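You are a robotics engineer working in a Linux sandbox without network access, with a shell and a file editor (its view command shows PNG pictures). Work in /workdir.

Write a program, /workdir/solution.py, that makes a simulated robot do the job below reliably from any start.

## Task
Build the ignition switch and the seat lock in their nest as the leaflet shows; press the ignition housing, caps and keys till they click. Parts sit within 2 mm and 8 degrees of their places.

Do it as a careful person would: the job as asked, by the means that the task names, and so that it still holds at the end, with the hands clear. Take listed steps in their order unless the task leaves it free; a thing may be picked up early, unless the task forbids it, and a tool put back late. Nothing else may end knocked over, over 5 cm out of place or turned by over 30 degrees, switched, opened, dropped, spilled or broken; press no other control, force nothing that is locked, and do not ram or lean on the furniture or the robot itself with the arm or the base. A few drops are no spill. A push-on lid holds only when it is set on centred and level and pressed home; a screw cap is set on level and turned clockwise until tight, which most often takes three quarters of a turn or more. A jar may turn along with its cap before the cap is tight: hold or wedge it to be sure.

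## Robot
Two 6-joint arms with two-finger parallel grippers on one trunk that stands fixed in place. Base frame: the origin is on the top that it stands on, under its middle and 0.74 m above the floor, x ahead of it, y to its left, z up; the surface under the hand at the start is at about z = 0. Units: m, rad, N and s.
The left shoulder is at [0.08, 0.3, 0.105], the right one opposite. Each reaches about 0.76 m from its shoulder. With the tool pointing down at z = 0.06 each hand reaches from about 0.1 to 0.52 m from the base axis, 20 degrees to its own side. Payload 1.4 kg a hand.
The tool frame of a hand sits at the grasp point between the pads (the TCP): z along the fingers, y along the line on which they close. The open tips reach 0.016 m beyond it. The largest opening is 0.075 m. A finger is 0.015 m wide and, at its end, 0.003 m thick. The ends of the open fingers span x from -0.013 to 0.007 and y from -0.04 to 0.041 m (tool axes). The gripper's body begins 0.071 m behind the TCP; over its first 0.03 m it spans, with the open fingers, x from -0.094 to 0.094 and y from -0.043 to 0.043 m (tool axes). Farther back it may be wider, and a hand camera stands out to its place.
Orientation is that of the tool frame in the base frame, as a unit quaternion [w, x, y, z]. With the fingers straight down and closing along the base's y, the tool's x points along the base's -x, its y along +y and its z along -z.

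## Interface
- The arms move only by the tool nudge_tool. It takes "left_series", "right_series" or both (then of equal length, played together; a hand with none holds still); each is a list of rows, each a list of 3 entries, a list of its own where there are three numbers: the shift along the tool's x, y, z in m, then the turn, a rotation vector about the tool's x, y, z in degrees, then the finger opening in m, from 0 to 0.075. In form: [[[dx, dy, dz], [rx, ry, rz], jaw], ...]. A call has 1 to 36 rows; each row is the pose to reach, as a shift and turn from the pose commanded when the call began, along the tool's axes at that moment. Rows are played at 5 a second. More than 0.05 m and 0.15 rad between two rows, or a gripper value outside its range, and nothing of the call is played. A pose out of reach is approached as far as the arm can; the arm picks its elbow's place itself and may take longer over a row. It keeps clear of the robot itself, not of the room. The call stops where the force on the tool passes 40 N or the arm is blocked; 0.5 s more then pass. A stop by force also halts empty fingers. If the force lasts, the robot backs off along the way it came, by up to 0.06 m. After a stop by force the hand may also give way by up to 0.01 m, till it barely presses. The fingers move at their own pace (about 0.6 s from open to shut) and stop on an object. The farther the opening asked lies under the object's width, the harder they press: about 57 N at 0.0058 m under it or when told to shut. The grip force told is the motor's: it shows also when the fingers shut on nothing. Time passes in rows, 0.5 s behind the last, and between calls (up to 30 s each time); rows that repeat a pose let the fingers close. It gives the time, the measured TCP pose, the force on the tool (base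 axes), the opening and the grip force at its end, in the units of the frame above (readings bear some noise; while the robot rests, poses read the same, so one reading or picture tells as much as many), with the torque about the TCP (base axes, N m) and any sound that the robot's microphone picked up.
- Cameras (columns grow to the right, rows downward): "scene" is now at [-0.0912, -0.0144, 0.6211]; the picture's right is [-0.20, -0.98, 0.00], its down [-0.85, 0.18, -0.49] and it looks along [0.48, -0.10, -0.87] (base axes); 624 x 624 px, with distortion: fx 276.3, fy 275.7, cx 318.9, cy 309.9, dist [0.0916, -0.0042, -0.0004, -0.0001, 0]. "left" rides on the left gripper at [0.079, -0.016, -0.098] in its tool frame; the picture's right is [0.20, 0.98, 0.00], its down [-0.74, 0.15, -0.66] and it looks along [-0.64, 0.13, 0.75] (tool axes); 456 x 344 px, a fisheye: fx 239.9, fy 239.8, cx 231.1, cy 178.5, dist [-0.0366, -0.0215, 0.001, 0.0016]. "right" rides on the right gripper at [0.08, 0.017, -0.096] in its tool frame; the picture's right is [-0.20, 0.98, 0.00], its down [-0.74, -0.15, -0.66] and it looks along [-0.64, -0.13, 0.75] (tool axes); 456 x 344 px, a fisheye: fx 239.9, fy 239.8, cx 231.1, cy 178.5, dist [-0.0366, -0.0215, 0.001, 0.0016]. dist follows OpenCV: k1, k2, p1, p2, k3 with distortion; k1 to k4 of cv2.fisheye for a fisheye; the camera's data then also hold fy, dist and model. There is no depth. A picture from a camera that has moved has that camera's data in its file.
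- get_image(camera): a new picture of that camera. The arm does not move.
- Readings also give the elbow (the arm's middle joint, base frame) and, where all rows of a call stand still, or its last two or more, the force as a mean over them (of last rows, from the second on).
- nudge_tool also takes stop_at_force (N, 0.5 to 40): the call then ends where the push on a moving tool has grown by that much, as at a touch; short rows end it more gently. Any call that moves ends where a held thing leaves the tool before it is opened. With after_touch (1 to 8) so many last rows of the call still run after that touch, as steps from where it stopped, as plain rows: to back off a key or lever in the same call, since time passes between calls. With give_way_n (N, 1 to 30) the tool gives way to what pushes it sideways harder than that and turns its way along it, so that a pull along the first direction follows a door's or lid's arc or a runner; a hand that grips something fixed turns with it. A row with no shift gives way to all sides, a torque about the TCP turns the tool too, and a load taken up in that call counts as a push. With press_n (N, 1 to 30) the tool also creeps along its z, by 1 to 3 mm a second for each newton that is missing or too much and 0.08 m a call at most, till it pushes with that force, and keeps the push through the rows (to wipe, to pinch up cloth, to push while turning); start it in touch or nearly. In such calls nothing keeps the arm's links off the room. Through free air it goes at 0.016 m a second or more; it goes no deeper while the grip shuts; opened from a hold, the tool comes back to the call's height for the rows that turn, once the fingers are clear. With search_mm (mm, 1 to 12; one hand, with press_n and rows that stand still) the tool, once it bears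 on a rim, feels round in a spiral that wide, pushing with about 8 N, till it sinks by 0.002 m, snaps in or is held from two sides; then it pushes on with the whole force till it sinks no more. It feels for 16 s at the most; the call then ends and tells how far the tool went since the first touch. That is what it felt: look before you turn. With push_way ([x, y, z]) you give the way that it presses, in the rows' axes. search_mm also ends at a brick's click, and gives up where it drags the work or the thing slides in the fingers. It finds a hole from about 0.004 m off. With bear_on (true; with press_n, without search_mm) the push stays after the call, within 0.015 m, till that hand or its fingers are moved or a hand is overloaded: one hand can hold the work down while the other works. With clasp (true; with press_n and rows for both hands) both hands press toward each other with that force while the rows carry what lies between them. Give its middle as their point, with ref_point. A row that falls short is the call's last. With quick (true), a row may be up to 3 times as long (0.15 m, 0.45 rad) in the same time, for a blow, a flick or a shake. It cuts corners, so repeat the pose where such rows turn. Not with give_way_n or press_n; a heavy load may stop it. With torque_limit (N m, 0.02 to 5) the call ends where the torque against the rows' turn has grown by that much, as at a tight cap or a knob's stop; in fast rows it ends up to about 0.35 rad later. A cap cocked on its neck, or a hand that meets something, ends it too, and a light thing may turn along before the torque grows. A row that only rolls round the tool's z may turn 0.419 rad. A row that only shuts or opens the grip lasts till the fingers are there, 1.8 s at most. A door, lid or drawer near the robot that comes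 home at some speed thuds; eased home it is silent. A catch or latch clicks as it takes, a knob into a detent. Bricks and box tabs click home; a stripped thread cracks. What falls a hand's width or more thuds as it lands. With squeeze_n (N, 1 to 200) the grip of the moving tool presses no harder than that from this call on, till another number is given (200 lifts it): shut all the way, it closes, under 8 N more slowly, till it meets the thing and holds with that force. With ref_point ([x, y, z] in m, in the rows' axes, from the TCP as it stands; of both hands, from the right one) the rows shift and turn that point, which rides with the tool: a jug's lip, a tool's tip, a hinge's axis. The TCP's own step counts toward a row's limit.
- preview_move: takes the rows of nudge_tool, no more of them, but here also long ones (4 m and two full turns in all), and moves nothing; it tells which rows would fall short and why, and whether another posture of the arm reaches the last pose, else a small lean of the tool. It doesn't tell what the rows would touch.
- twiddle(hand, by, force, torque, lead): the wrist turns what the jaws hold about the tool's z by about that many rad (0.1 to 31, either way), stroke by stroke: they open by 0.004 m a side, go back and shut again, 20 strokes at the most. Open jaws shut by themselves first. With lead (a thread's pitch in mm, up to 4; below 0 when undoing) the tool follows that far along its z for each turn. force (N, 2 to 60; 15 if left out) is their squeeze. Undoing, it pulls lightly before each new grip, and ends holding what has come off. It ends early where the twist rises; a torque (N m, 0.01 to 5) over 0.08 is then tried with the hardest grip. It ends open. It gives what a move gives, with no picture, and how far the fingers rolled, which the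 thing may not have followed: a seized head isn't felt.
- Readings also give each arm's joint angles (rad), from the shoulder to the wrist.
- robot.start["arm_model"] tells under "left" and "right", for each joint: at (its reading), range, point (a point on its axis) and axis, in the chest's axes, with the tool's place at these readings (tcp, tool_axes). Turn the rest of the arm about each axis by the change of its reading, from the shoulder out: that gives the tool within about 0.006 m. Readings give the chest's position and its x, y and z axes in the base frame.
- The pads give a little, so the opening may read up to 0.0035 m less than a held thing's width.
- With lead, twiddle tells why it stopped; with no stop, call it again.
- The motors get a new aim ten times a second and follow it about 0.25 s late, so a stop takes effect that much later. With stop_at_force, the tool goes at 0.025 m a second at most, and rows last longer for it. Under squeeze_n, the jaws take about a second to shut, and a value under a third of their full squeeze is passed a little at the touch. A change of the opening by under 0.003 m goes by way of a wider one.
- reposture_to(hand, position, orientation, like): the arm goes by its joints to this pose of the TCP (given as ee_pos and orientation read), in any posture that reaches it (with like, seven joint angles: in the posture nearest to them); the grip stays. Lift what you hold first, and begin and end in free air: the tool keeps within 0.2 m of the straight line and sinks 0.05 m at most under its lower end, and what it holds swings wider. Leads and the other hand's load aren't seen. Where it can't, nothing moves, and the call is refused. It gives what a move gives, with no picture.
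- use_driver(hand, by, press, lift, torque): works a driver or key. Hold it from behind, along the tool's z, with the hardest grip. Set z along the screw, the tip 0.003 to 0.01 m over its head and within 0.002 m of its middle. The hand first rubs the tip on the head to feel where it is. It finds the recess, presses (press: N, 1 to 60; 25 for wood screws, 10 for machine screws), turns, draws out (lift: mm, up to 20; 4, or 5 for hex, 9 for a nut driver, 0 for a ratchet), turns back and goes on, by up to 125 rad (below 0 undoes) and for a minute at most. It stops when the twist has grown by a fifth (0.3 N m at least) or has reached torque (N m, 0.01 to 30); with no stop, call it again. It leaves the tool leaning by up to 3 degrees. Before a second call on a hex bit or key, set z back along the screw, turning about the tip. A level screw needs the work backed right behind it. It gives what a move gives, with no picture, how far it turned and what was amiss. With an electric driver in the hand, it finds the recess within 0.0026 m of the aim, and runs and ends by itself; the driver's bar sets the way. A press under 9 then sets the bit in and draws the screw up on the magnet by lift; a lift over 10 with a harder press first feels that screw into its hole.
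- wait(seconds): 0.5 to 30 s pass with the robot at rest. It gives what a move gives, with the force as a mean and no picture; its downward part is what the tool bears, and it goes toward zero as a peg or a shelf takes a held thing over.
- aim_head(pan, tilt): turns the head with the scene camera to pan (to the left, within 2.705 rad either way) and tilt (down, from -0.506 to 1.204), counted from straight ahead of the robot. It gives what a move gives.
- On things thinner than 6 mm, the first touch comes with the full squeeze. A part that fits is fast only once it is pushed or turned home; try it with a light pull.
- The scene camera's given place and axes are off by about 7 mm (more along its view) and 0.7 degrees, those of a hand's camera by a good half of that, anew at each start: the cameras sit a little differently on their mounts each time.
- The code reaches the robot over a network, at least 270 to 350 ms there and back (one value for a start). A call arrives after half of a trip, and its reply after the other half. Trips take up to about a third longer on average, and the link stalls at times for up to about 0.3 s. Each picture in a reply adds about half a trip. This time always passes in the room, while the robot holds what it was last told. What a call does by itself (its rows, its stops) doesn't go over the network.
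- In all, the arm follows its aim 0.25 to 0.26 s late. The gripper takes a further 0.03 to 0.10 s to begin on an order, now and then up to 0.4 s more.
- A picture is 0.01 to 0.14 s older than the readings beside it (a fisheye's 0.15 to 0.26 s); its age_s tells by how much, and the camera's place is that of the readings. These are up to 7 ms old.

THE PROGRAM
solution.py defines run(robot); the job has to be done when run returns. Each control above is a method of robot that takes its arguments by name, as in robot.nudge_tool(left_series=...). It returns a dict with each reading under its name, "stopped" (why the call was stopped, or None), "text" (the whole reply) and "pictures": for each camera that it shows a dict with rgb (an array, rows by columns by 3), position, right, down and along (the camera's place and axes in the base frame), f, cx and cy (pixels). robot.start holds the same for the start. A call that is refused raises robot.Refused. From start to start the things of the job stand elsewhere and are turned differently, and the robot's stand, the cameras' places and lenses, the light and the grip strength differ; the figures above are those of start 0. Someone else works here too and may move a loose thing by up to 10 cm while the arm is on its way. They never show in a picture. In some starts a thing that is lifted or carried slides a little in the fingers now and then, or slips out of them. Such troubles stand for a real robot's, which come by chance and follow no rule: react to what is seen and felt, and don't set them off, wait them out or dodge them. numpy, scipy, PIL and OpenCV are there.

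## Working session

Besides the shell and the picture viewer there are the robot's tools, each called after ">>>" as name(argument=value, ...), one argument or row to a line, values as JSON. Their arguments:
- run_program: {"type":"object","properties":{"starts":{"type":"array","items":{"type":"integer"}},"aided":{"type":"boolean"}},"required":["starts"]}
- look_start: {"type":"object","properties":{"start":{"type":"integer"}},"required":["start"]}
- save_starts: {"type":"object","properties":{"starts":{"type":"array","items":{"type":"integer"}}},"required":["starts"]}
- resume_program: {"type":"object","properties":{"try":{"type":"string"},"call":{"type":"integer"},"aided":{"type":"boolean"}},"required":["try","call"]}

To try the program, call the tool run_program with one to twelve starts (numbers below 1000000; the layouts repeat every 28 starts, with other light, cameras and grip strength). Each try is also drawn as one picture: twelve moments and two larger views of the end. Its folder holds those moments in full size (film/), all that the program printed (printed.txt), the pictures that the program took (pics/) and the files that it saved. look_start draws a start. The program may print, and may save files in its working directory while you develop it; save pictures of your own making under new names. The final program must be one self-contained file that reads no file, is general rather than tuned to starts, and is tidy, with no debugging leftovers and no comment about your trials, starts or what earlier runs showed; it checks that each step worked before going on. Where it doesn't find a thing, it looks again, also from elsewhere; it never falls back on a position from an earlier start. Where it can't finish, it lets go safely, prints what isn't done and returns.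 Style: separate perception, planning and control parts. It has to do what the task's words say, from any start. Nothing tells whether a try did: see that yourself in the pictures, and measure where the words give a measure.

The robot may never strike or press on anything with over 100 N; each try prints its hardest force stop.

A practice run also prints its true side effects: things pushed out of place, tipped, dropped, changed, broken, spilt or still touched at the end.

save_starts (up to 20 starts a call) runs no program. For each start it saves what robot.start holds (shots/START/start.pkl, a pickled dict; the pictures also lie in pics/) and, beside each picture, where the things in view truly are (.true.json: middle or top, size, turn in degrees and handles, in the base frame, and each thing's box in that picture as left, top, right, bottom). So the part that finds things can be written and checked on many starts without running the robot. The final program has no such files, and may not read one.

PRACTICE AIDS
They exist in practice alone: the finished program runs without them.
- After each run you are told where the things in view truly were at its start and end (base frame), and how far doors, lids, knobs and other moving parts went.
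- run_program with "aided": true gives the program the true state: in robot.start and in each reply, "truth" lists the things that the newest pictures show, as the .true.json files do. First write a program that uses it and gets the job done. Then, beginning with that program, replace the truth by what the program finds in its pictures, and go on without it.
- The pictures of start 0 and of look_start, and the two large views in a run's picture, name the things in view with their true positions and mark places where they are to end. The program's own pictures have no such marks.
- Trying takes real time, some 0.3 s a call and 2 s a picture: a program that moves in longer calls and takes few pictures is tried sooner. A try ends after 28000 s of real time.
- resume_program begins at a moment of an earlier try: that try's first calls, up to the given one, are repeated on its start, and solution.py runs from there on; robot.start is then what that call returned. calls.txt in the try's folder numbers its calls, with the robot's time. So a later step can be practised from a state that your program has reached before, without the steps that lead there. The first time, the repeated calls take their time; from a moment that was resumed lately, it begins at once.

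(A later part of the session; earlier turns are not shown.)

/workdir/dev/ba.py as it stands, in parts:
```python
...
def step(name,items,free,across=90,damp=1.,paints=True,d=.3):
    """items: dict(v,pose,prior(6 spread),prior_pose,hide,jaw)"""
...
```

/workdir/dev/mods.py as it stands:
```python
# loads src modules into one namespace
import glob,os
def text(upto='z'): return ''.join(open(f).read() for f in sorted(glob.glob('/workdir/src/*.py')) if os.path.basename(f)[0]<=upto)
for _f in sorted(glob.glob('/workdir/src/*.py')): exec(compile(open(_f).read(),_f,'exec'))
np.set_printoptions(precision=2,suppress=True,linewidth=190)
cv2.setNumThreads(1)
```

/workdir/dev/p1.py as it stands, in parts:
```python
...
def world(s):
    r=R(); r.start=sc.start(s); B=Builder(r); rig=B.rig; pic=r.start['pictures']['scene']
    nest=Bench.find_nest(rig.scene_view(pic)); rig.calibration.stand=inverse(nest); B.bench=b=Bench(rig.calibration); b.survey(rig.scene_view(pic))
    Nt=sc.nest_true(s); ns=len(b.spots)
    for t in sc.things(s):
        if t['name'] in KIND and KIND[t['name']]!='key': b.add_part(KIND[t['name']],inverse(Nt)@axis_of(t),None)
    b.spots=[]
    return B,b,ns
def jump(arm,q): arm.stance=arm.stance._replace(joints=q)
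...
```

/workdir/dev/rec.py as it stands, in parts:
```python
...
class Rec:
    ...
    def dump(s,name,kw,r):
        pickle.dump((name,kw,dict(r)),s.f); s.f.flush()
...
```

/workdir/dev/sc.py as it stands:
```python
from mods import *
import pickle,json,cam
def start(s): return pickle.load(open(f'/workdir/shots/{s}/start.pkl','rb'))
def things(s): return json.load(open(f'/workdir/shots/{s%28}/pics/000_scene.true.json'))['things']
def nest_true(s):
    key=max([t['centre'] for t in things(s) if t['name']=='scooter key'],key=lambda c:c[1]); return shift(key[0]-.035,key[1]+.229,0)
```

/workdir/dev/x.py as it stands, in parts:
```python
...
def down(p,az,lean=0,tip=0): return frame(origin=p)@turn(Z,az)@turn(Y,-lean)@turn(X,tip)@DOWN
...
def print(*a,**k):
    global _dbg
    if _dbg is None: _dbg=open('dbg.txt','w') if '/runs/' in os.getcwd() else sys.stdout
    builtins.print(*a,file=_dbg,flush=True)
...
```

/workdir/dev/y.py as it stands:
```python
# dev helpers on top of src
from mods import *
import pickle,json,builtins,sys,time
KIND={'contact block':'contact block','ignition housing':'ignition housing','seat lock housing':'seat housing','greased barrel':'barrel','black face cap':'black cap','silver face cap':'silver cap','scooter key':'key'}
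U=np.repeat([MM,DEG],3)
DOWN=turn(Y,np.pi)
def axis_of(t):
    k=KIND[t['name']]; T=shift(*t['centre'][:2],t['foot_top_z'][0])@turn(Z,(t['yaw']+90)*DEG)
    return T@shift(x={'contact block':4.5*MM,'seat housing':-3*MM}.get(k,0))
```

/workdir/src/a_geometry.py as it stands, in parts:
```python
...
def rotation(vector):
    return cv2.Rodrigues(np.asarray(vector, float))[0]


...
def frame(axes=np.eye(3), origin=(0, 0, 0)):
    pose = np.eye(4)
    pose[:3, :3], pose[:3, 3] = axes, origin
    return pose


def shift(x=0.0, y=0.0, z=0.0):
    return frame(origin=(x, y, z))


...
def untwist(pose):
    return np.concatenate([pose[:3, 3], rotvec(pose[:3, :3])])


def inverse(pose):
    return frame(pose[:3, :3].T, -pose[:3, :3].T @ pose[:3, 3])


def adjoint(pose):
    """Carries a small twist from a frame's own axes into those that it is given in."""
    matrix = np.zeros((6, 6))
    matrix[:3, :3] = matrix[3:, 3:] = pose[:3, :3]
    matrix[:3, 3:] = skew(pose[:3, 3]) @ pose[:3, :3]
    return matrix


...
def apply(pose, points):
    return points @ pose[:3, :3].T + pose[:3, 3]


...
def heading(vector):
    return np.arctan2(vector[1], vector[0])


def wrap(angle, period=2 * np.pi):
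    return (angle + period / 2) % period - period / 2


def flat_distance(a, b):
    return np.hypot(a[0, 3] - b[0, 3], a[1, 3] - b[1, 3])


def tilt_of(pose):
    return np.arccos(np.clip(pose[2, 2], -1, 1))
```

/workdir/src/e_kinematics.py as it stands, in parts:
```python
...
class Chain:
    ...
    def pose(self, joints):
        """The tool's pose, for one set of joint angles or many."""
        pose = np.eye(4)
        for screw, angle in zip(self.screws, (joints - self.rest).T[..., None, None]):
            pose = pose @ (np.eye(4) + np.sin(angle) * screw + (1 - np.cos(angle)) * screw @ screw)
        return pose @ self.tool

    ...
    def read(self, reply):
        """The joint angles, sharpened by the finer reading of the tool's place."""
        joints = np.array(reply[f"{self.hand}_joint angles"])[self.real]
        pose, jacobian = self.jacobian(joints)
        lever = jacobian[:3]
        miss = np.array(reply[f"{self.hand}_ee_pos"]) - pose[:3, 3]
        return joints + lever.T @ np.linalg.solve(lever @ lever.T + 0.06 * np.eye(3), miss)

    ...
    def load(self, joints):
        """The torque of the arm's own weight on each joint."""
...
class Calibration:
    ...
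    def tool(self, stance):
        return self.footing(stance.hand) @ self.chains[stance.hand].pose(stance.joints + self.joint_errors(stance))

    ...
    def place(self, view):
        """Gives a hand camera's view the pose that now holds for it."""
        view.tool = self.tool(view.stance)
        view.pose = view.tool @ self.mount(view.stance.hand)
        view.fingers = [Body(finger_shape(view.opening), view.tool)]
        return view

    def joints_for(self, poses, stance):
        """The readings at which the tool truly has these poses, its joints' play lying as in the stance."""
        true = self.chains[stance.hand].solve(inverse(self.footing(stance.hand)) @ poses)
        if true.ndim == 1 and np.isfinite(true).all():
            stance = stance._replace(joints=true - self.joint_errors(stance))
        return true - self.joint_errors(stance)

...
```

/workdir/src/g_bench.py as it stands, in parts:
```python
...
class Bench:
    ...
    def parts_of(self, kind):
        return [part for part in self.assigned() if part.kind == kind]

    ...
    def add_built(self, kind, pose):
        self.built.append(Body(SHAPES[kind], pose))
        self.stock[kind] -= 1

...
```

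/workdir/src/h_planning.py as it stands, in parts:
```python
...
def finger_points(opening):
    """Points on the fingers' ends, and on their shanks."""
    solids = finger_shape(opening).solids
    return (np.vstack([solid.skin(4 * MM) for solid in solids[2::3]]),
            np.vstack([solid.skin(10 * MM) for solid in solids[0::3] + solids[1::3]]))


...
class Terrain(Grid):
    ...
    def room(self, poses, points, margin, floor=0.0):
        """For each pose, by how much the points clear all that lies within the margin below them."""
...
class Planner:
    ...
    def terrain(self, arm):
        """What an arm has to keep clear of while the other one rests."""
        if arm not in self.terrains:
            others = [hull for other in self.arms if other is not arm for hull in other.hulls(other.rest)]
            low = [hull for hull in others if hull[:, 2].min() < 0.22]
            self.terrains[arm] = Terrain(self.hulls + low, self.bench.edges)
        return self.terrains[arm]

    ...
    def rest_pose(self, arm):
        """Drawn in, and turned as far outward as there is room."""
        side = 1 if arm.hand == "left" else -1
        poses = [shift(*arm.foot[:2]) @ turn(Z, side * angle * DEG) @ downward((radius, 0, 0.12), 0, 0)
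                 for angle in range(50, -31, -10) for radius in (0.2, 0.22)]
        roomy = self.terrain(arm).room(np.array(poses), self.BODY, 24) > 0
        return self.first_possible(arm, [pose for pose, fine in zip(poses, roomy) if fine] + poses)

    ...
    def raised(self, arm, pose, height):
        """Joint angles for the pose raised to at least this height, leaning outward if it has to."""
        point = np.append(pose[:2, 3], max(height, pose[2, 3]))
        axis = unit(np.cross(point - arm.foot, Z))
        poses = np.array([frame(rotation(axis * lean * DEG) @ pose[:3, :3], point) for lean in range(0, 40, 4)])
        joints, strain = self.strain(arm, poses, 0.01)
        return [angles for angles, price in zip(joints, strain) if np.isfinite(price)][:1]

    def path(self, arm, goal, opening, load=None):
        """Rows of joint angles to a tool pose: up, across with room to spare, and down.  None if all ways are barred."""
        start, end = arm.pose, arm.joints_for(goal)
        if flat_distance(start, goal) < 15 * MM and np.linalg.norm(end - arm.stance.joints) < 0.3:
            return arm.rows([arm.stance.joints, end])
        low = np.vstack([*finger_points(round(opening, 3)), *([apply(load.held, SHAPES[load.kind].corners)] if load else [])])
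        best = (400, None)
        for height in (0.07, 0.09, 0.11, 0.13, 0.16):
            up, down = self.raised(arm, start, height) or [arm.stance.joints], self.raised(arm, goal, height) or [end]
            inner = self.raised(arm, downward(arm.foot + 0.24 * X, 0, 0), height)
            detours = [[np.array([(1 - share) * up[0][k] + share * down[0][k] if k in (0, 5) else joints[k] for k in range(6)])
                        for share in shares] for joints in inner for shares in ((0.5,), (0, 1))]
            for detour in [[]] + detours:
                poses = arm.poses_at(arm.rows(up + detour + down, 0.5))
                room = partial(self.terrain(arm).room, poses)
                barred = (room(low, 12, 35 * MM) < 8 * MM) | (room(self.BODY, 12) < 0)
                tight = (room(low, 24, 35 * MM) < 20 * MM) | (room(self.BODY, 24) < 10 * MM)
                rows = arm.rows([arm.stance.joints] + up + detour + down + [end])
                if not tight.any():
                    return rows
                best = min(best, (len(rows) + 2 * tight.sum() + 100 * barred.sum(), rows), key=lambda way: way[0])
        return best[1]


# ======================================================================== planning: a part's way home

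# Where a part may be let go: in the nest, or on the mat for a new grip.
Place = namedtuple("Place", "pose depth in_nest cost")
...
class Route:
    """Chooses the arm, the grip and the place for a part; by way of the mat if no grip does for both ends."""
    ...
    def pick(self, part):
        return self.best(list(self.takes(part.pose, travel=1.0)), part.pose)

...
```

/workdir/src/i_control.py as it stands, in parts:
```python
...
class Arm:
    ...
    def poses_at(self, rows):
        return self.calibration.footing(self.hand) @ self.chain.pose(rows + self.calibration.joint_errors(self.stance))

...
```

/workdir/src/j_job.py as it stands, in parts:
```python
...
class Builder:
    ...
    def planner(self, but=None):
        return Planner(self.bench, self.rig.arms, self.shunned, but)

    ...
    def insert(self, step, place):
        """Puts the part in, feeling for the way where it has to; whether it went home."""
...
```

```bash
cd /workdir/dev; cat > p6.py <<'E'
from p1 import *
B,b,ns=world(2)
for a in B.rig.arms:
    P=B.planner(); path=P.path(a,P.rest_pose(a),.075); jump(a,path[-1]); a.rest=path[-1]
for st in STEPS[:5]:
    b.parts.remove(b.parts_of(st.kind)[0]); b.add_built(st.kind,st.home)
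st=STEPS[5]; part=b.parts_of(st.kind)[0]; m=Route(B.planner(but=part),st).pick(part); a=m.arm; g=m.grips.poses[m.index]
jump(a,a.joints_for(shift(z=HOVER)@part.pose@g)); b.parts.remove(part); P=B.planner(); goal=shift(z=m.place.depth+.014)@m.place.pose@g
print(a.stance.joints,a.joints_for(goal),a.pose[:3,3],goal[:3,3])
for h in (.07,.09,.11,.13,.16): print(h,P.raised(a,a.pose,h),P.raised(a,goal,h))
E
OMP_NUM_THREADS=1 python p6.py
```

```text
[ 0.78  0.23  1.8   1.11  1.57 -0.41] [ 1.07  0.6   1.18  1.36  1.57 -0.  ] [ 0.03 -0.11  0.07] [0.   0.03 0.09]
0.07 [array([ 0.78,  0.23,  1.79,  1.12,  1.57, -0.41])] [array([ 1.07,  0.6 ,  1.18,  1.36,  1.57, -0.  ])]
0.09 [array([ 0.78,  0.22,  1.72,  1.2 ,  1.57, -0.41])] [array([ 1.07,  0.6 ,  1.18,  1.36,  1.57, -0.  ])]
0.11 [array([ 0.78,  0.21,  1.65,  1.28,  1.57, -0.41])] [array([ 1.07,  0.61,  1.09,  1.44,  1.57, -0.  ])]
0.13 [array([ 0.78,  0.21,  1.58,  1.36,  1.57, -0.41])] [array([ 1.07,  0.54,  1.11,  1.42,  1.57, -0.  ])]
0.16 [array([ 0.78,  0.22,  1.44,  1.48,  1.57, -0.41])] [array([ 1.07,  0.49,  1.06,  1.45,  1.57, -0.  ])]
```

```bash
cd /workdir/dev; sed -i 's/STEPS\[:5\]/STEPS[:4]/; s/st=STEPS\[5\]; part=b.parts_of(st.kind)\[0\]/st=STEPS[4]; part=b.parts_of(st.kind)[0]/' p6.py; cat >> p6.py <<'E'
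print(a.foot,b.calibration.stand[:3,3])
for h in (.11,):
    rows=a.rows(P.raised(a,a.pose,h)+P.raised(a,goal,h),.5); T=a.poses_at(rows); print(P.terrain(a).room(T,P.BODY,12))
E
sed -i 's/    b.parts.remove(b.parts_of(st.kind)\[0\]);/    b.parts.remove(max(b.parts_of(st.kind),key=lambda p:p.spot[0]));/' p6.py; OMP_NUM_THREADS=1 python p6.py
```

```text
[ 1.76 -0.39  2.29  1.24  1.57  0.74] [1.02 0.63 1.13 1.38 1.57 0.53] [-0.23  0.18  0.09] [ 0.   -0.04  0.09]
0.07 [array([ 1.76, -0.39,  2.29,  1.24,  1.57,  0.74])] [array([1.02, 0.63, 1.13, 1.38, 1.57, 0.53])]
0.09 [array([ 1.76, -0.39,  2.28,  1.26,  1.57,  0.74])] [array([1.02, 0.63, 1.13, 1.38, 1.57, 0.53])]
0.11 [array([ 1.76, -0.39,  2.2 ,  1.34,  1.57,  0.74])] [array([1.02, 0.64, 1.03, 1.47, 1.57, 0.53])]
0.13 [array([ 1.76, -0.39,  2.12,  1.41,  1.57,  0.74])] [array([1.02, 0.57, 1.05, 1.44, 1.57, 0.52])]
0.16 [array([ 1.75, -0.43,  2.02,  1.49,  1.55,  0.73])] [array([1.02, 0.52, 1.01, 1.47, 1.56, 0.52])]
[-0.17  0.31  0.  ] [-0.24  0.01  0.  ]
[ 0.09 -0.38 -0.38 -0.37 -0.37 -0.36 -0.36 -0.36 -0.36 -0.36  0.12 -0.36 -0.36 -0.36 -0.36  0.11  0.11  0.16  0.14  0.14  0.13  0.14  0.13  0.13]
```

```bash
cd /workdir/dev; python - <<'E'
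s=open('/workdir/src/h_planning.py').read(); i=s.index('    def path(self'); j=s.index("\n\n# ======================================================================== planning: a part's way home")
s=s[:i]+'''    def risk(self, arm, waypoints, low):
        """How close the hand comes to things between the waypoints; low are the points of its fingers and its load."""
        room = partial(self.terrain(arm).room, arm.poses_at(arm.rows(waypoints, 0.5)))
        return sum(price * ((room(low, margin, 35 * MM) < over) | (room(self.BODY, margin) < over)).sum()
                   for margin, over, price in ((2, 3 * MM, 100), (12, 8 * MM, 10), (24, 15 * MM, 1)))

    def path(self, arm, goal, opening, load=None):
        """Rows of joint angles to a tool pose: up, across with room to spare, and down.  None if all ways are barred."""
        start, here, end = arm.pose, arm.stance.joints, arm.joints_for(goal)
        if flat_distance(start, goal) < 15 * MM and np.linalg.norm(end - here) < 0.3:
            return arm.rows([here, end])
        low = np.vstack([*finger_points(round(opening, 3)), *([apply(load.held, SHAPES[load.kind].corners)] if load else [])])
        sidesteps = [shift(*rotation(Z * angle * DEG) @ X * 0.07) @ pose for pose in (start, goal) for angle in range(0, 360, 45)]
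        least, best = 300, None
        for via, height in [*product([None], (0.07, 0.09, 0.11, 0.13, 0.16)), *product(sidesteps, (0.11, 0.15))]:
            if least < (1 if via is None else 30):
                break
            across = (self.raised(arm, start, height) or [here]) + ([] if via is None else self.raised(arm, via, height))
            across += self.raised(arm, goal, height) or [end]
            risk = self.risk(arm, across, low)
            if risk < least:
                least, best = risk, arm.rows([here, *across, end])
        return best
'''+s[j:]
open('/workdir/src/h_planning.py','w').write(s)
E
export OMP_NUM_THREADS=1; (python p1.py $(seq 0 13) > /tmp/o1 2>&1 & python p1.py $(seq 14 27) > /tmp/o2 2>&1; wait); cat /tmp/o1 /tmp/o2 | cut -d' ' -f1,2,10-
```

```text
0 9 ......... r4.8S l0.6 l0.9@10 r0.5 r0.8 r0.9 r1.1 r1.0 r0.6 r0.5 19s
1 9 ......... r4.9S l0.8 l0.5 l0.9@10 l0.9 l1.2@10 l1.0 r1.0 r0.6 r0.6 19s
2 7 ......... r5.0S l0.9 l0.5 r0.6 l0.9 l0.9 r1.0 l1.0 r0.6 r0.6 18s
3 8 ......... l4.9S r0.7 r0.5 l0.7 l0.8 r1.1@10 r1.0 l1.4@10 r0.6 r0.6 16s
4 9 ......... l0.8 l0.7 l0.8 r0.9 l1.1@10 r1.0 r1.0 r0.6 r0.6 13s
5 10 ......... r0.6 r1.3@20 r0.6 r1.0 l2.1@20 r1.0 r1.0 r0.6 r0.5 14s
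6 8 ......... l1.3@10 l0.5 r0.7 l0.9 l1.0 r1.3@10 r1.1 r1.4@20 r0.6 13s
7 9 ......... l2.3@10 r0.8@10 r0.7 l0.9 l1.1@10 l1.2 r1.0 r0.6 r0.6 15s
8 9 ......... l0.6 l0.5 r0.8 l0.8 l0.9 l1.0 l1.0 r1.4@20 r0.6 12s
9 9 ......... l4.9S r0.8 l0.6 l1.0 l0.8 l0.9 l1.0 r1.0 r0.9@10 r0.6 18s
10 8 ......... l1.0 l0.6 l0.6 l0.8 l0.9 r1.3@10 r1.0 r1.4@20 r0.6 13s
11 9 ......... l5.2S r0.6 r0.6 l0.8 r0.8 r1.1@10 r1.0 r1.0 r0.6 r0.6 16s
12 11 ......... l0.6 l0.5 r1.1 l0.8 l0.9 l1.1 r1.0 r0.6 r0.6 13s
13 7 ......... l1.1@10 r0.6 r0.7 l0.8 l0.8 l1.0 r1.0 r0.9@10 r0.6 14s
14 10 ......... l0.6 l0.5 l0.6 l0.8 l0.9 l1.2 r1.1 r1.9@20 r0.9@10 13s
15 9 ......... l0.9 l0.7 l0.5 l0.8 l0.9 r1.0 l1.1 r0.7 r0.6 13s
16 8 ......... r6.5@10S r0.6 r0.6 r0.8 r0.9 r1.1@10 l1.2 r1.0 r0.6 r0.6 17s
17 8 ......... r0.8 l0.7 l1.0 l0.8 l0.9 l1.0 r1.1 r0.9@10 r0.6 14s
18 10 ......... l0.8 l0.6 r0.5 l0.9 r0.9 l1.2 l1.1 r0.9@10 r0.6 13s
19 8 ........ l1.1 l0.5 l0.6 l0.8 none l1.1 r1.4@10 l1.4@20 r1.5@20 12s
20 8 ......... l1.3 l0.6 r0.8@10 r0.8 r1.0 r1.0 r1.0 r0.6 r0.6 13s
21 8 ......... l1.0 l0.5 r0.6 l0.9 l4.4@40 l1.1 r1.0 r0.6 r0.6 13s
22 9 ......... l0.9 l0.5 l1.0 l0.8 l0.9 l1.0 l1.0 r2.0@20 r0.9@10 14s
23 8 ......... l0.7 l0.7 r0.5 l0.8 r0.8 l2.6@30 l1.0 r0.9@10 r0.6 14s
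24 11 ......... l0.6 l0.9@10 r1.5 l0.8 l1.0 l1.0 r1.0 r0.6 r0.6 13s
25 9 ......... r5.0S l0.7 r0.8@10 l1.3 l0.9 l0.9 l1.0 r1.0 r0.9@10 r0.6 18s
26 7 ......... r1.0@10 r0.8@10 r0.7 l0.8 r3.4@40 l1.0 r1.0 r0.9@10 r0.6 13s
27 9 ......... l1.3 l0.6 r1.1 l0.8 l3.5@40 l1.0 r1.1 r1.4@20 r0.6 13s
```

```bash
cd /workdir/dev; df -h /workdir | tail -1; du -sh ../runs; cat > w.py <<'E'
# dev wrapper: logs, perception snapshots and checkpoints round the real program
from y import *
import mods,rec,traceback,os,copy as _copy
from rec import Rec
_dbg=None
def log(*a):
    global _dbg
    if _dbg is None: _dbg=open('dbg.txt','w') if '/runs/' in os.getcwd() else sys.stdout
    builtins.print(*a,file=_dbg,flush=True)
rec.print=log
def both(*a): log('!!',*a); builtins.print(*[str(x)[:160] for x in a])
mods.print=both
G=type('G',(),dict(robot=None,nest=None,B=None,snap=None))
def clock(): return G.B.rig.reply.get('clock',0)
def vs(kind,pose,anykind=False):
    "estimate against the truth: middle xyz mm, yaw, true tilt"
    T=[t for t in (G.robot.truth or []) if t['name'] in KIND and (anykind or KIND[t['name']]==kind)]
    if not T or G.nest is None: return ''
    c=apply(pose,SHAPES[kind].middle); t=min(T,key=lambda t:np.linalg.norm(apply(G.nest,np.array(t['centre']))-c)); e=(c-apply(G.nest,np.array(t['centre'])))/MM
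    y=wrap(heading(pose[:,0])/DEG-t['yaw']-90,360/SYMMETRY[kind])
    return '{%serr %s yaw %.0f tilt %.0f/%s}'%('' if KIND[t['name']]==kind else 'IS '+KIND[t['name']]+' ',e.round(1),y,tilt_of(pose)/DEG,t['tilt'])
def meta(v): return dict(n=v.n,stance=v.stance,opening=v.opening,robot=v.robot)
def snap(name,bench,view,args):
    if G.snap: pickle.dump((name,bench,meta(view),args,G.robot.truth,G.nest),G.snap); G.snap.flush()
def wrapm(cls,name,after=None,before=None):
    f=getattr(cls,name)
    def g(s,*a,**k):
        if before: before(s,*a,**k)
        r=f(s,*a,**k)
        if after: after(r,s,*a,**k)
        return r
    setattr(cls,name,g)
def _n(r,s,*a): r.n=G.robot.n
wrapm(Rig,'hand_view',_n)
for nm in ('examine','pinpoint','in_hand','in_nest','look_round'): wrapm(Bench,nm,before=lambda s,v,*a,nm=nm:snap(nm,s,v,a))
_fp=mods.fit_pose
def fp(*a,**k): G.fit=_fp(*a,**k); G.likes=(getattr(G,'likes',[])+[round(float(G.fit.likeness),2)])[-6:]; return G.fit
mods.fit_pose=fp
_cl=mods.classify
def cl(*a): G.m=_cl(*a); return G.m
mods.classify=cl
top=lambda m:' '.join('%s %.2f'%(k[:6],v.score) for k,v in sorted(m.items(),key=lambda kv:-kv[1].score)[:3])
wrapm(Bench,'examine',lambda r,s,v,sp:log('  examine #%d'%v.n,(sp/MM).round(),'d %.0f'%(np.linalg.norm(v.eye[:2]-sp)/MM),top(G.m),vs(r.kind,r.pose,True) if r else 'BLANK'))
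wrapm(Bench,'pinpoint',lambda r,s,v,p:log('  pinpoint #%d'%v.n,r,G.likes[-1],vs(p.kind,p.pose)))
wrapm(Bench,'in_hand',lambda r,s,v,k,h,sp:log('  in hand #%d'%v.n,G.likes[-2:],(adjoint(frame(h[:3,:3]))@untwist(inverse(h@shift(z=HOLDS[k][0].z*MM))@r@shift(z=HOLDS[k][0].z*MM))/U).round(1),vs(k,v.tool@r)))
wrapm(Bench,'in_nest',lambda r,s,v,k,p:log('  in nest #%d'%v.n,'%.2f vis %.2f'%(r.likeness,r.visible),(untwist(inverse(G.step.home)@r.pose)/U).round(1),vs(k,r.pose)))
wrapm(Bench,'sight_fixture',lambda r,s,v,n,*a:log('  sight',n,r,G.likes[-1],(untwist(inverse(s.fixtures[n].pose)@G.fit.pose)/U).round(1)))
wrapm(Bench,'survey',lambda r,s,v:log('survey',list(s.fixtures),len(s.cartons),(np.array(s.spots)/MM).round().astype(int).tolist()))
wrapm(Builder,'look_at',before=lambda s,sp:log(' look at',(sp/MM).round(),'%.0fs'%clock()))
wrapm(Builder,'approach',lambda r,s,st:log(' grip',r[1].arm.hand,'cost %.1f lean %.0f'%(r[1].cost,tilt_of(r[0].pose@r[1].grips.poses[r[1].index]@DOWN)/DEG),'' if r[1].place.in_nest else 'STOPOVER','%.0fs'%clock()))
wrapm(Builder,'watch_load',before=lambda s,*a:log('  opening %.1f'%(s.load.arm.opening/MM)) if len(a)==1 else None)
def where(s,p): return (untwist(inverse(p.pose)@s.load.arm.pose@s.load.held)/U).round(1) if s.load else None
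wrapm(Builder,'align',lambda r,s,st:log(' aligned',where(s,r),'%.0fs'%clock()))
wrapm(Builder,'lower',lambda r,s,p:log('  lowered',r,where(s,p)))
wrapm(Builder,'insert',lambda r,s,st,p:log(' inserted',r,where(s,p),'%.0fs'%clock()))
def check(s,tag):
    r=s.rig.robot; s.rig.robot=None; reply=s.rig.reply; s.rig.reply={k:v for k,v in reply.items() if k!='pictures'}
    pickle.dump((s,G.nest,r.n),open('c%d.pkl'%r.n,'wb')); s.rig.robot=r; s.rig.reply=reply; log('==',tag,'call',r.n,'%.0fs'%clock())
def _b(s,st): G.step=st; check(s,st.name)
wrapm(Builder,'build',before=_b)
def _init(r,s,robot): G.B=s
wrapm(Builder,'__init__',_init)
def begin(robot):
    G.robot=Rec(robot); G.snap=open('snap.pk','wb'); return G.robot
def run(robot):
    robot=begin(robot); T=robot.truth
    if T:
        key=max([t['centre'] for t in T if t['name']=='scooter key'],key=lambda c:c[1]); G.nest=inverse(shift(key[0]-.035,key[1]+.229,0))
    try: mods.run(robot)
    except Exception: log(traceback.format_exc()); raise
    log('END %.0fs'%clock())
def restore(robot,f):
    B,G.nest,n=pickle.load(open(f,'rb')); robot=begin(robot); B.rig.robot=robot; robot.n=n; G.B=B; return B
E
cat > ../solution.py <<'E'
import sys; sys.path.insert(0,'/workdir/dev')
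from w import run
E
cd /workdir; OMP_NUM_THREADS=1 python -c "import solution"
```

```text
/dev/vda        252G  2.5G   79G   4% /
983M	../runs
```

>>> run_program(
  starts=[4,0,12,20],
  aided=true,
)

```text
start 4: the program ran to its end; ended at 776 s after 320 calls; force stops 0; side effects: none; picture: runs/012_start4/film.png
truly, at the start (base frame, m): contact block middle [0.227, 0.129, 0.01], turned 43.0 degrees; seat lock housing middle [0.356, 0.103, 0.015], turned -157.0 degrees; greased barrel middle [0.134, -0.07, 0.017], turned 54.0 degrees; greased barrel middle [0.397, 0.216, 0.017], turned -166.0 degrees; ignition housing middle [0.285, 0.32, 0.015], turned -119.0 degrees; black face cap middle [0.343, -0.206, 0.008], turned 158.0 degrees; silver face cap middle [0.135, -0.009, 0.008], turned 30.0 degrees; scooter key middle [0.333, -0.281, 0.031], turned -90.0 degrees; scooter key middle [0.333, -0.323, 0.031], turned -90.0 degrees; stock carton middle [0.65, 0.43, 0.045], turned -84.0 degrees; leaflet middle [0.56, -0.016, 0.133], turned -96.0 degrees; stock carton middle [0.66, -0.52, 0.045], turned -94.0 degrees
truly, at the end (base frame, m): contact block middle [0.293, -0.02, 0.016], turned -90.0 degrees; seat lock housing middle [0.301, -0.094, 0.021], turned -90.0 degrees; greased barrel middle [0.298, -0.02, 0.04], turned 88.0 degrees; greased barrel middle [0.297, -0.093, 0.026], turned -93.0 degrees; ignition housing middle [0.298, -0.02, 0.035], turned 89.0 degrees; black face cap middle [0.298, -0.02, 0.051], turned -173.0 degrees; silver face cap middle [0.298, -0.094, 0.037], turned 14.0 degrees; scooter key middle [0.297, -0.02, 0.056], turned -89.0 degrees; scooter key middle [0.297, -0.094, 0.042], turned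 -93.0 degrees; stock carton middle [0.65, 0.43, 0.045], turned -84.0 degrees
contact block: the grip on the contact block has the wrong width; trying again

start 0: the program ran to its end; ended at 384 s after 140 calls; force stops 0; side effects: none; picture: runs/012_start0/film.png
truly, at the start (base frame, m): contact block middle [0.387, -0.18, 0.01], turned 18.0 degrees; seat lock housing middle [0.256, -0.431, 0.015], turned -177.0 degrees; greased barrel middle [0.188, 0.0, 0.017], turned 46.0 degrees; greased barrel middle [0.369, -0.058, 0.017], turned 121.0 degrees; ignition housing middle [0.177, 0.218, 0.015], turned -167.0 degrees; black face cap middle [0.34, 0.027, 0.008], turned 103.0 degrees; silver face cap middle [0.324, -0.226, 0.008], turned 14.0 degrees; scooter key middle [0.333, -0.331, 0.031], turned -90.0 degrees; scooter key middle [0.333, -0.373, 0.031], turned -90.0 degrees; stock carton middle [0.65, 0.38, 0.045], turned -84.0 degrees; leaflet middle [0.585, -0.039, 0.133], turned -90.0 degrees; stock carton middle [0.66, -0.57, 0.045], turned -94.0 degrees
truly, at the end (base frame, m): contact block middle [0.294, -0.07, 0.016], turned -90.0 degrees; seat lock housing middle [0.256, -0.431, 0.015], turned -177.0 degrees; greased barrel middle [0.188, 0.0, 0.017], turned 46.0 degrees; greased barrel middle [0.369, -0.058, 0.017], turned 121.0 degrees; ignition housing middle [0.177, 0.218, 0.015], turned -167.0 degrees; black face cap middle [0.34, 0.027, 0.008], turned 103.0 degrees; silver face cap middle [0.324, -0.226, 0.008], turned 14.0 degrees; scooter key middle [0.333, -0.331, 0.031], turned -90.0 degrees; scooter key middle [0.333, -0.373, 0.031], turned -90.0 degrees; stock carton middle [0.65, 0.38, 0.045],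 turned -84.0 degrees
ignition housing: the left arm fell short; trying again
ignition housing: the left arm fell short; trying again
ignition housing: the left arm fell short; trying again
ignition housing: the left arm fell short; trying again
ignition housing: the left arm fell short; trying again
ignition housing: the left arm fell short; trying again
ignition housing: the left arm fell short; trying again
ignition housing: the left arm fell short; trying again
Stopped: the ignition housing could not be built in.  Not done: ignition housing, seat lock housing, ignition barrel, seat lock barrel, black cap, silver cap, i

start 12: the program ran to its end; ended at 195 s after 58 calls; force stops 0; side effects: none; picture: runs/012_start12/film.png
truly, at the start (base frame, m): contact block middle [0.375, 0.131, 0.01], turned 23.0 degrees; seat lock housing middle [0.325, -0.094, 0.015], turned 77.0 degrees; greased barrel middle [0.239, 0.157, 0.017], turned 16.0 degrees; greased barrel middle [0.186, -0.007, 0.017], turned -149.0 degrees; ignition housing middle [0.304, 0.356, 0.015], turned 20.0 degrees; black face cap middle [0.39, 0.053, 0.008], turned -100.0 degrees; silver face cap middle [0.276, -0.164, 0.008], turned -76.0 degrees; scooter key middle [0.283, -0.231, 0.031], turned -90.0 degrees; scooter key middle [0.283, -0.273, 0.031], turned -90.0 degrees; stock carton middle [0.6, 0.48, 0.045], turned -84.0 degrees; stock carton middle [0.61, -0.47, 0.045], turned -94.0 degrees; leaflet middle [0.558, 0.031, 0.133], turned -95.0 degrees
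truly, at the end (base frame, m): contact block middle [0.375, 0.131, 0.01], turned 23.0 degrees; seat lock housing middle [0.325, -0.094, 0.015], turned 77.0 degrees; greased barrel middle [0.239, 0.157, 0.017], turned 16.0 degrees; greased barrel middle [0.186, -0.007, 0.017], turned -149.0 degrees; ignition housing middle [0.304, 0.356, 0.015], turned 20.0 degrees; black face cap middle [0.39, 0.053, 0.008], turned -100.0 degrees; silver face cap middle [0.276, -0.164, 0.008], turned -76.0 degrees; scooter key middle [0.283, -0.231, 0.031], turned -90.0 degrees; scooter key middle [0.283, -0.273, 0.031], turned -90.0 degrees; stock carton middle [0.6, 0.48, 0.045], turned -84.0 degrees; stock carton middle [0.61, -0.47, 0.045], turned -94.0 degrees
contact block: the left arm fell short; trying again
contact block: the left arm fell short; trying again
contact block: the left arm fell short; trying again
contact block: the left arm fell short; trying again
contact block: the left arm fell short; trying again
contact block: the left arm fell short; trying again
contact block: the left arm fell short; trying again
contact block: the left arm fell short; trying again
Stopped: the contact block could not be built in.  Not done: contact block, ignition housing, seat lock housing, ignition barrel, seat lock barrel, black cap, s

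start 20: the program ran to its end; ended at 705 s after 265 calls; force stops 0; side effects: sc seat is still touched; picture: runs/012_start20/film.png
truly, at the start (base frame, m): contact block middle [0.434, 0.081, 0.01], turned -146.0 degrees; seat lock housing middle [0.286, 0.115, 0.015], turned -78.0 degrees; greased barrel middle [0.401, -0.095, 0.017], turned 180.0 degrees; greased barrel middle [0.19, -0.046, 0.017], turned -47.0 degrees; ignition housing middle [0.193, 0.203, 0.015], turned -111.0 degrees; black face cap middle [0.369, -0.205, 0.008], turned -16.0 degrees; silver face cap middle [0.208, -0.098, 0.008], turned -45.0 degrees; scooter key middle [0.333, -0.281, 0.031], turned -90.0 degrees; scooter key middle [0.333, -0.323, 0.031], turned -90.0 degrees; leaflet middle [0.572, -0.184, 0.133], turned -86.0 degrees; stock carton middle [0.65, 0.43, 0.045], turned -84.0 degrees; stock carton middle [0.66, -0.52, 0.045], turned -94.0 degrees
truly, at the end (base frame, m): contact block middle [0.294, -0.02, 0.016], turned -89.0 degrees; seat lock housing middle [0.19, -0.458, 0.097], turned -95.0 degrees; greased barrel middle [0.401, -0.095, 0.017], turned 180.0 degrees; greased barrel middle [0.19, -0.046, 0.017], turned -47.0 degrees; ignition housing middle [0.298, -0.02, 0.035], turned -90.0 degrees; black face cap middle [0.369, -0.205, 0.008], turned -16.0 degrees; silver face cap middle [0.208, -0.098, 0.008], turned -45.0 degrees; scooter key middle [0.333, -0.281, 0.031], turned -90.0 degrees; scooter key middle [0.333, -0.323, 0.031], turned -90.0 degrees; stock carton middle [0.65, 0.43, 0.045], turned -84.0 degrees
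seat lock housing: the seat lock housing does not go home; trying again
seat lock housing: the seat lock housing does not go home; trying again
seat lock housing: the seat lock housing does not go home; trying again
seat lock housing: the seat lock housing does not go home; trying again
seat lock housing: the seat lock housing does not go home; trying again
seat lock housing: the seat lock housing does not go home; trying again
seat lock housing: the seat lock housing does not go home; trying again
Stopped: the seat lock housing could not be built in.  Not done: seat lock housing, ignition barrel, seat lock barrel, black cap, silver cap, ignition key, seat
```

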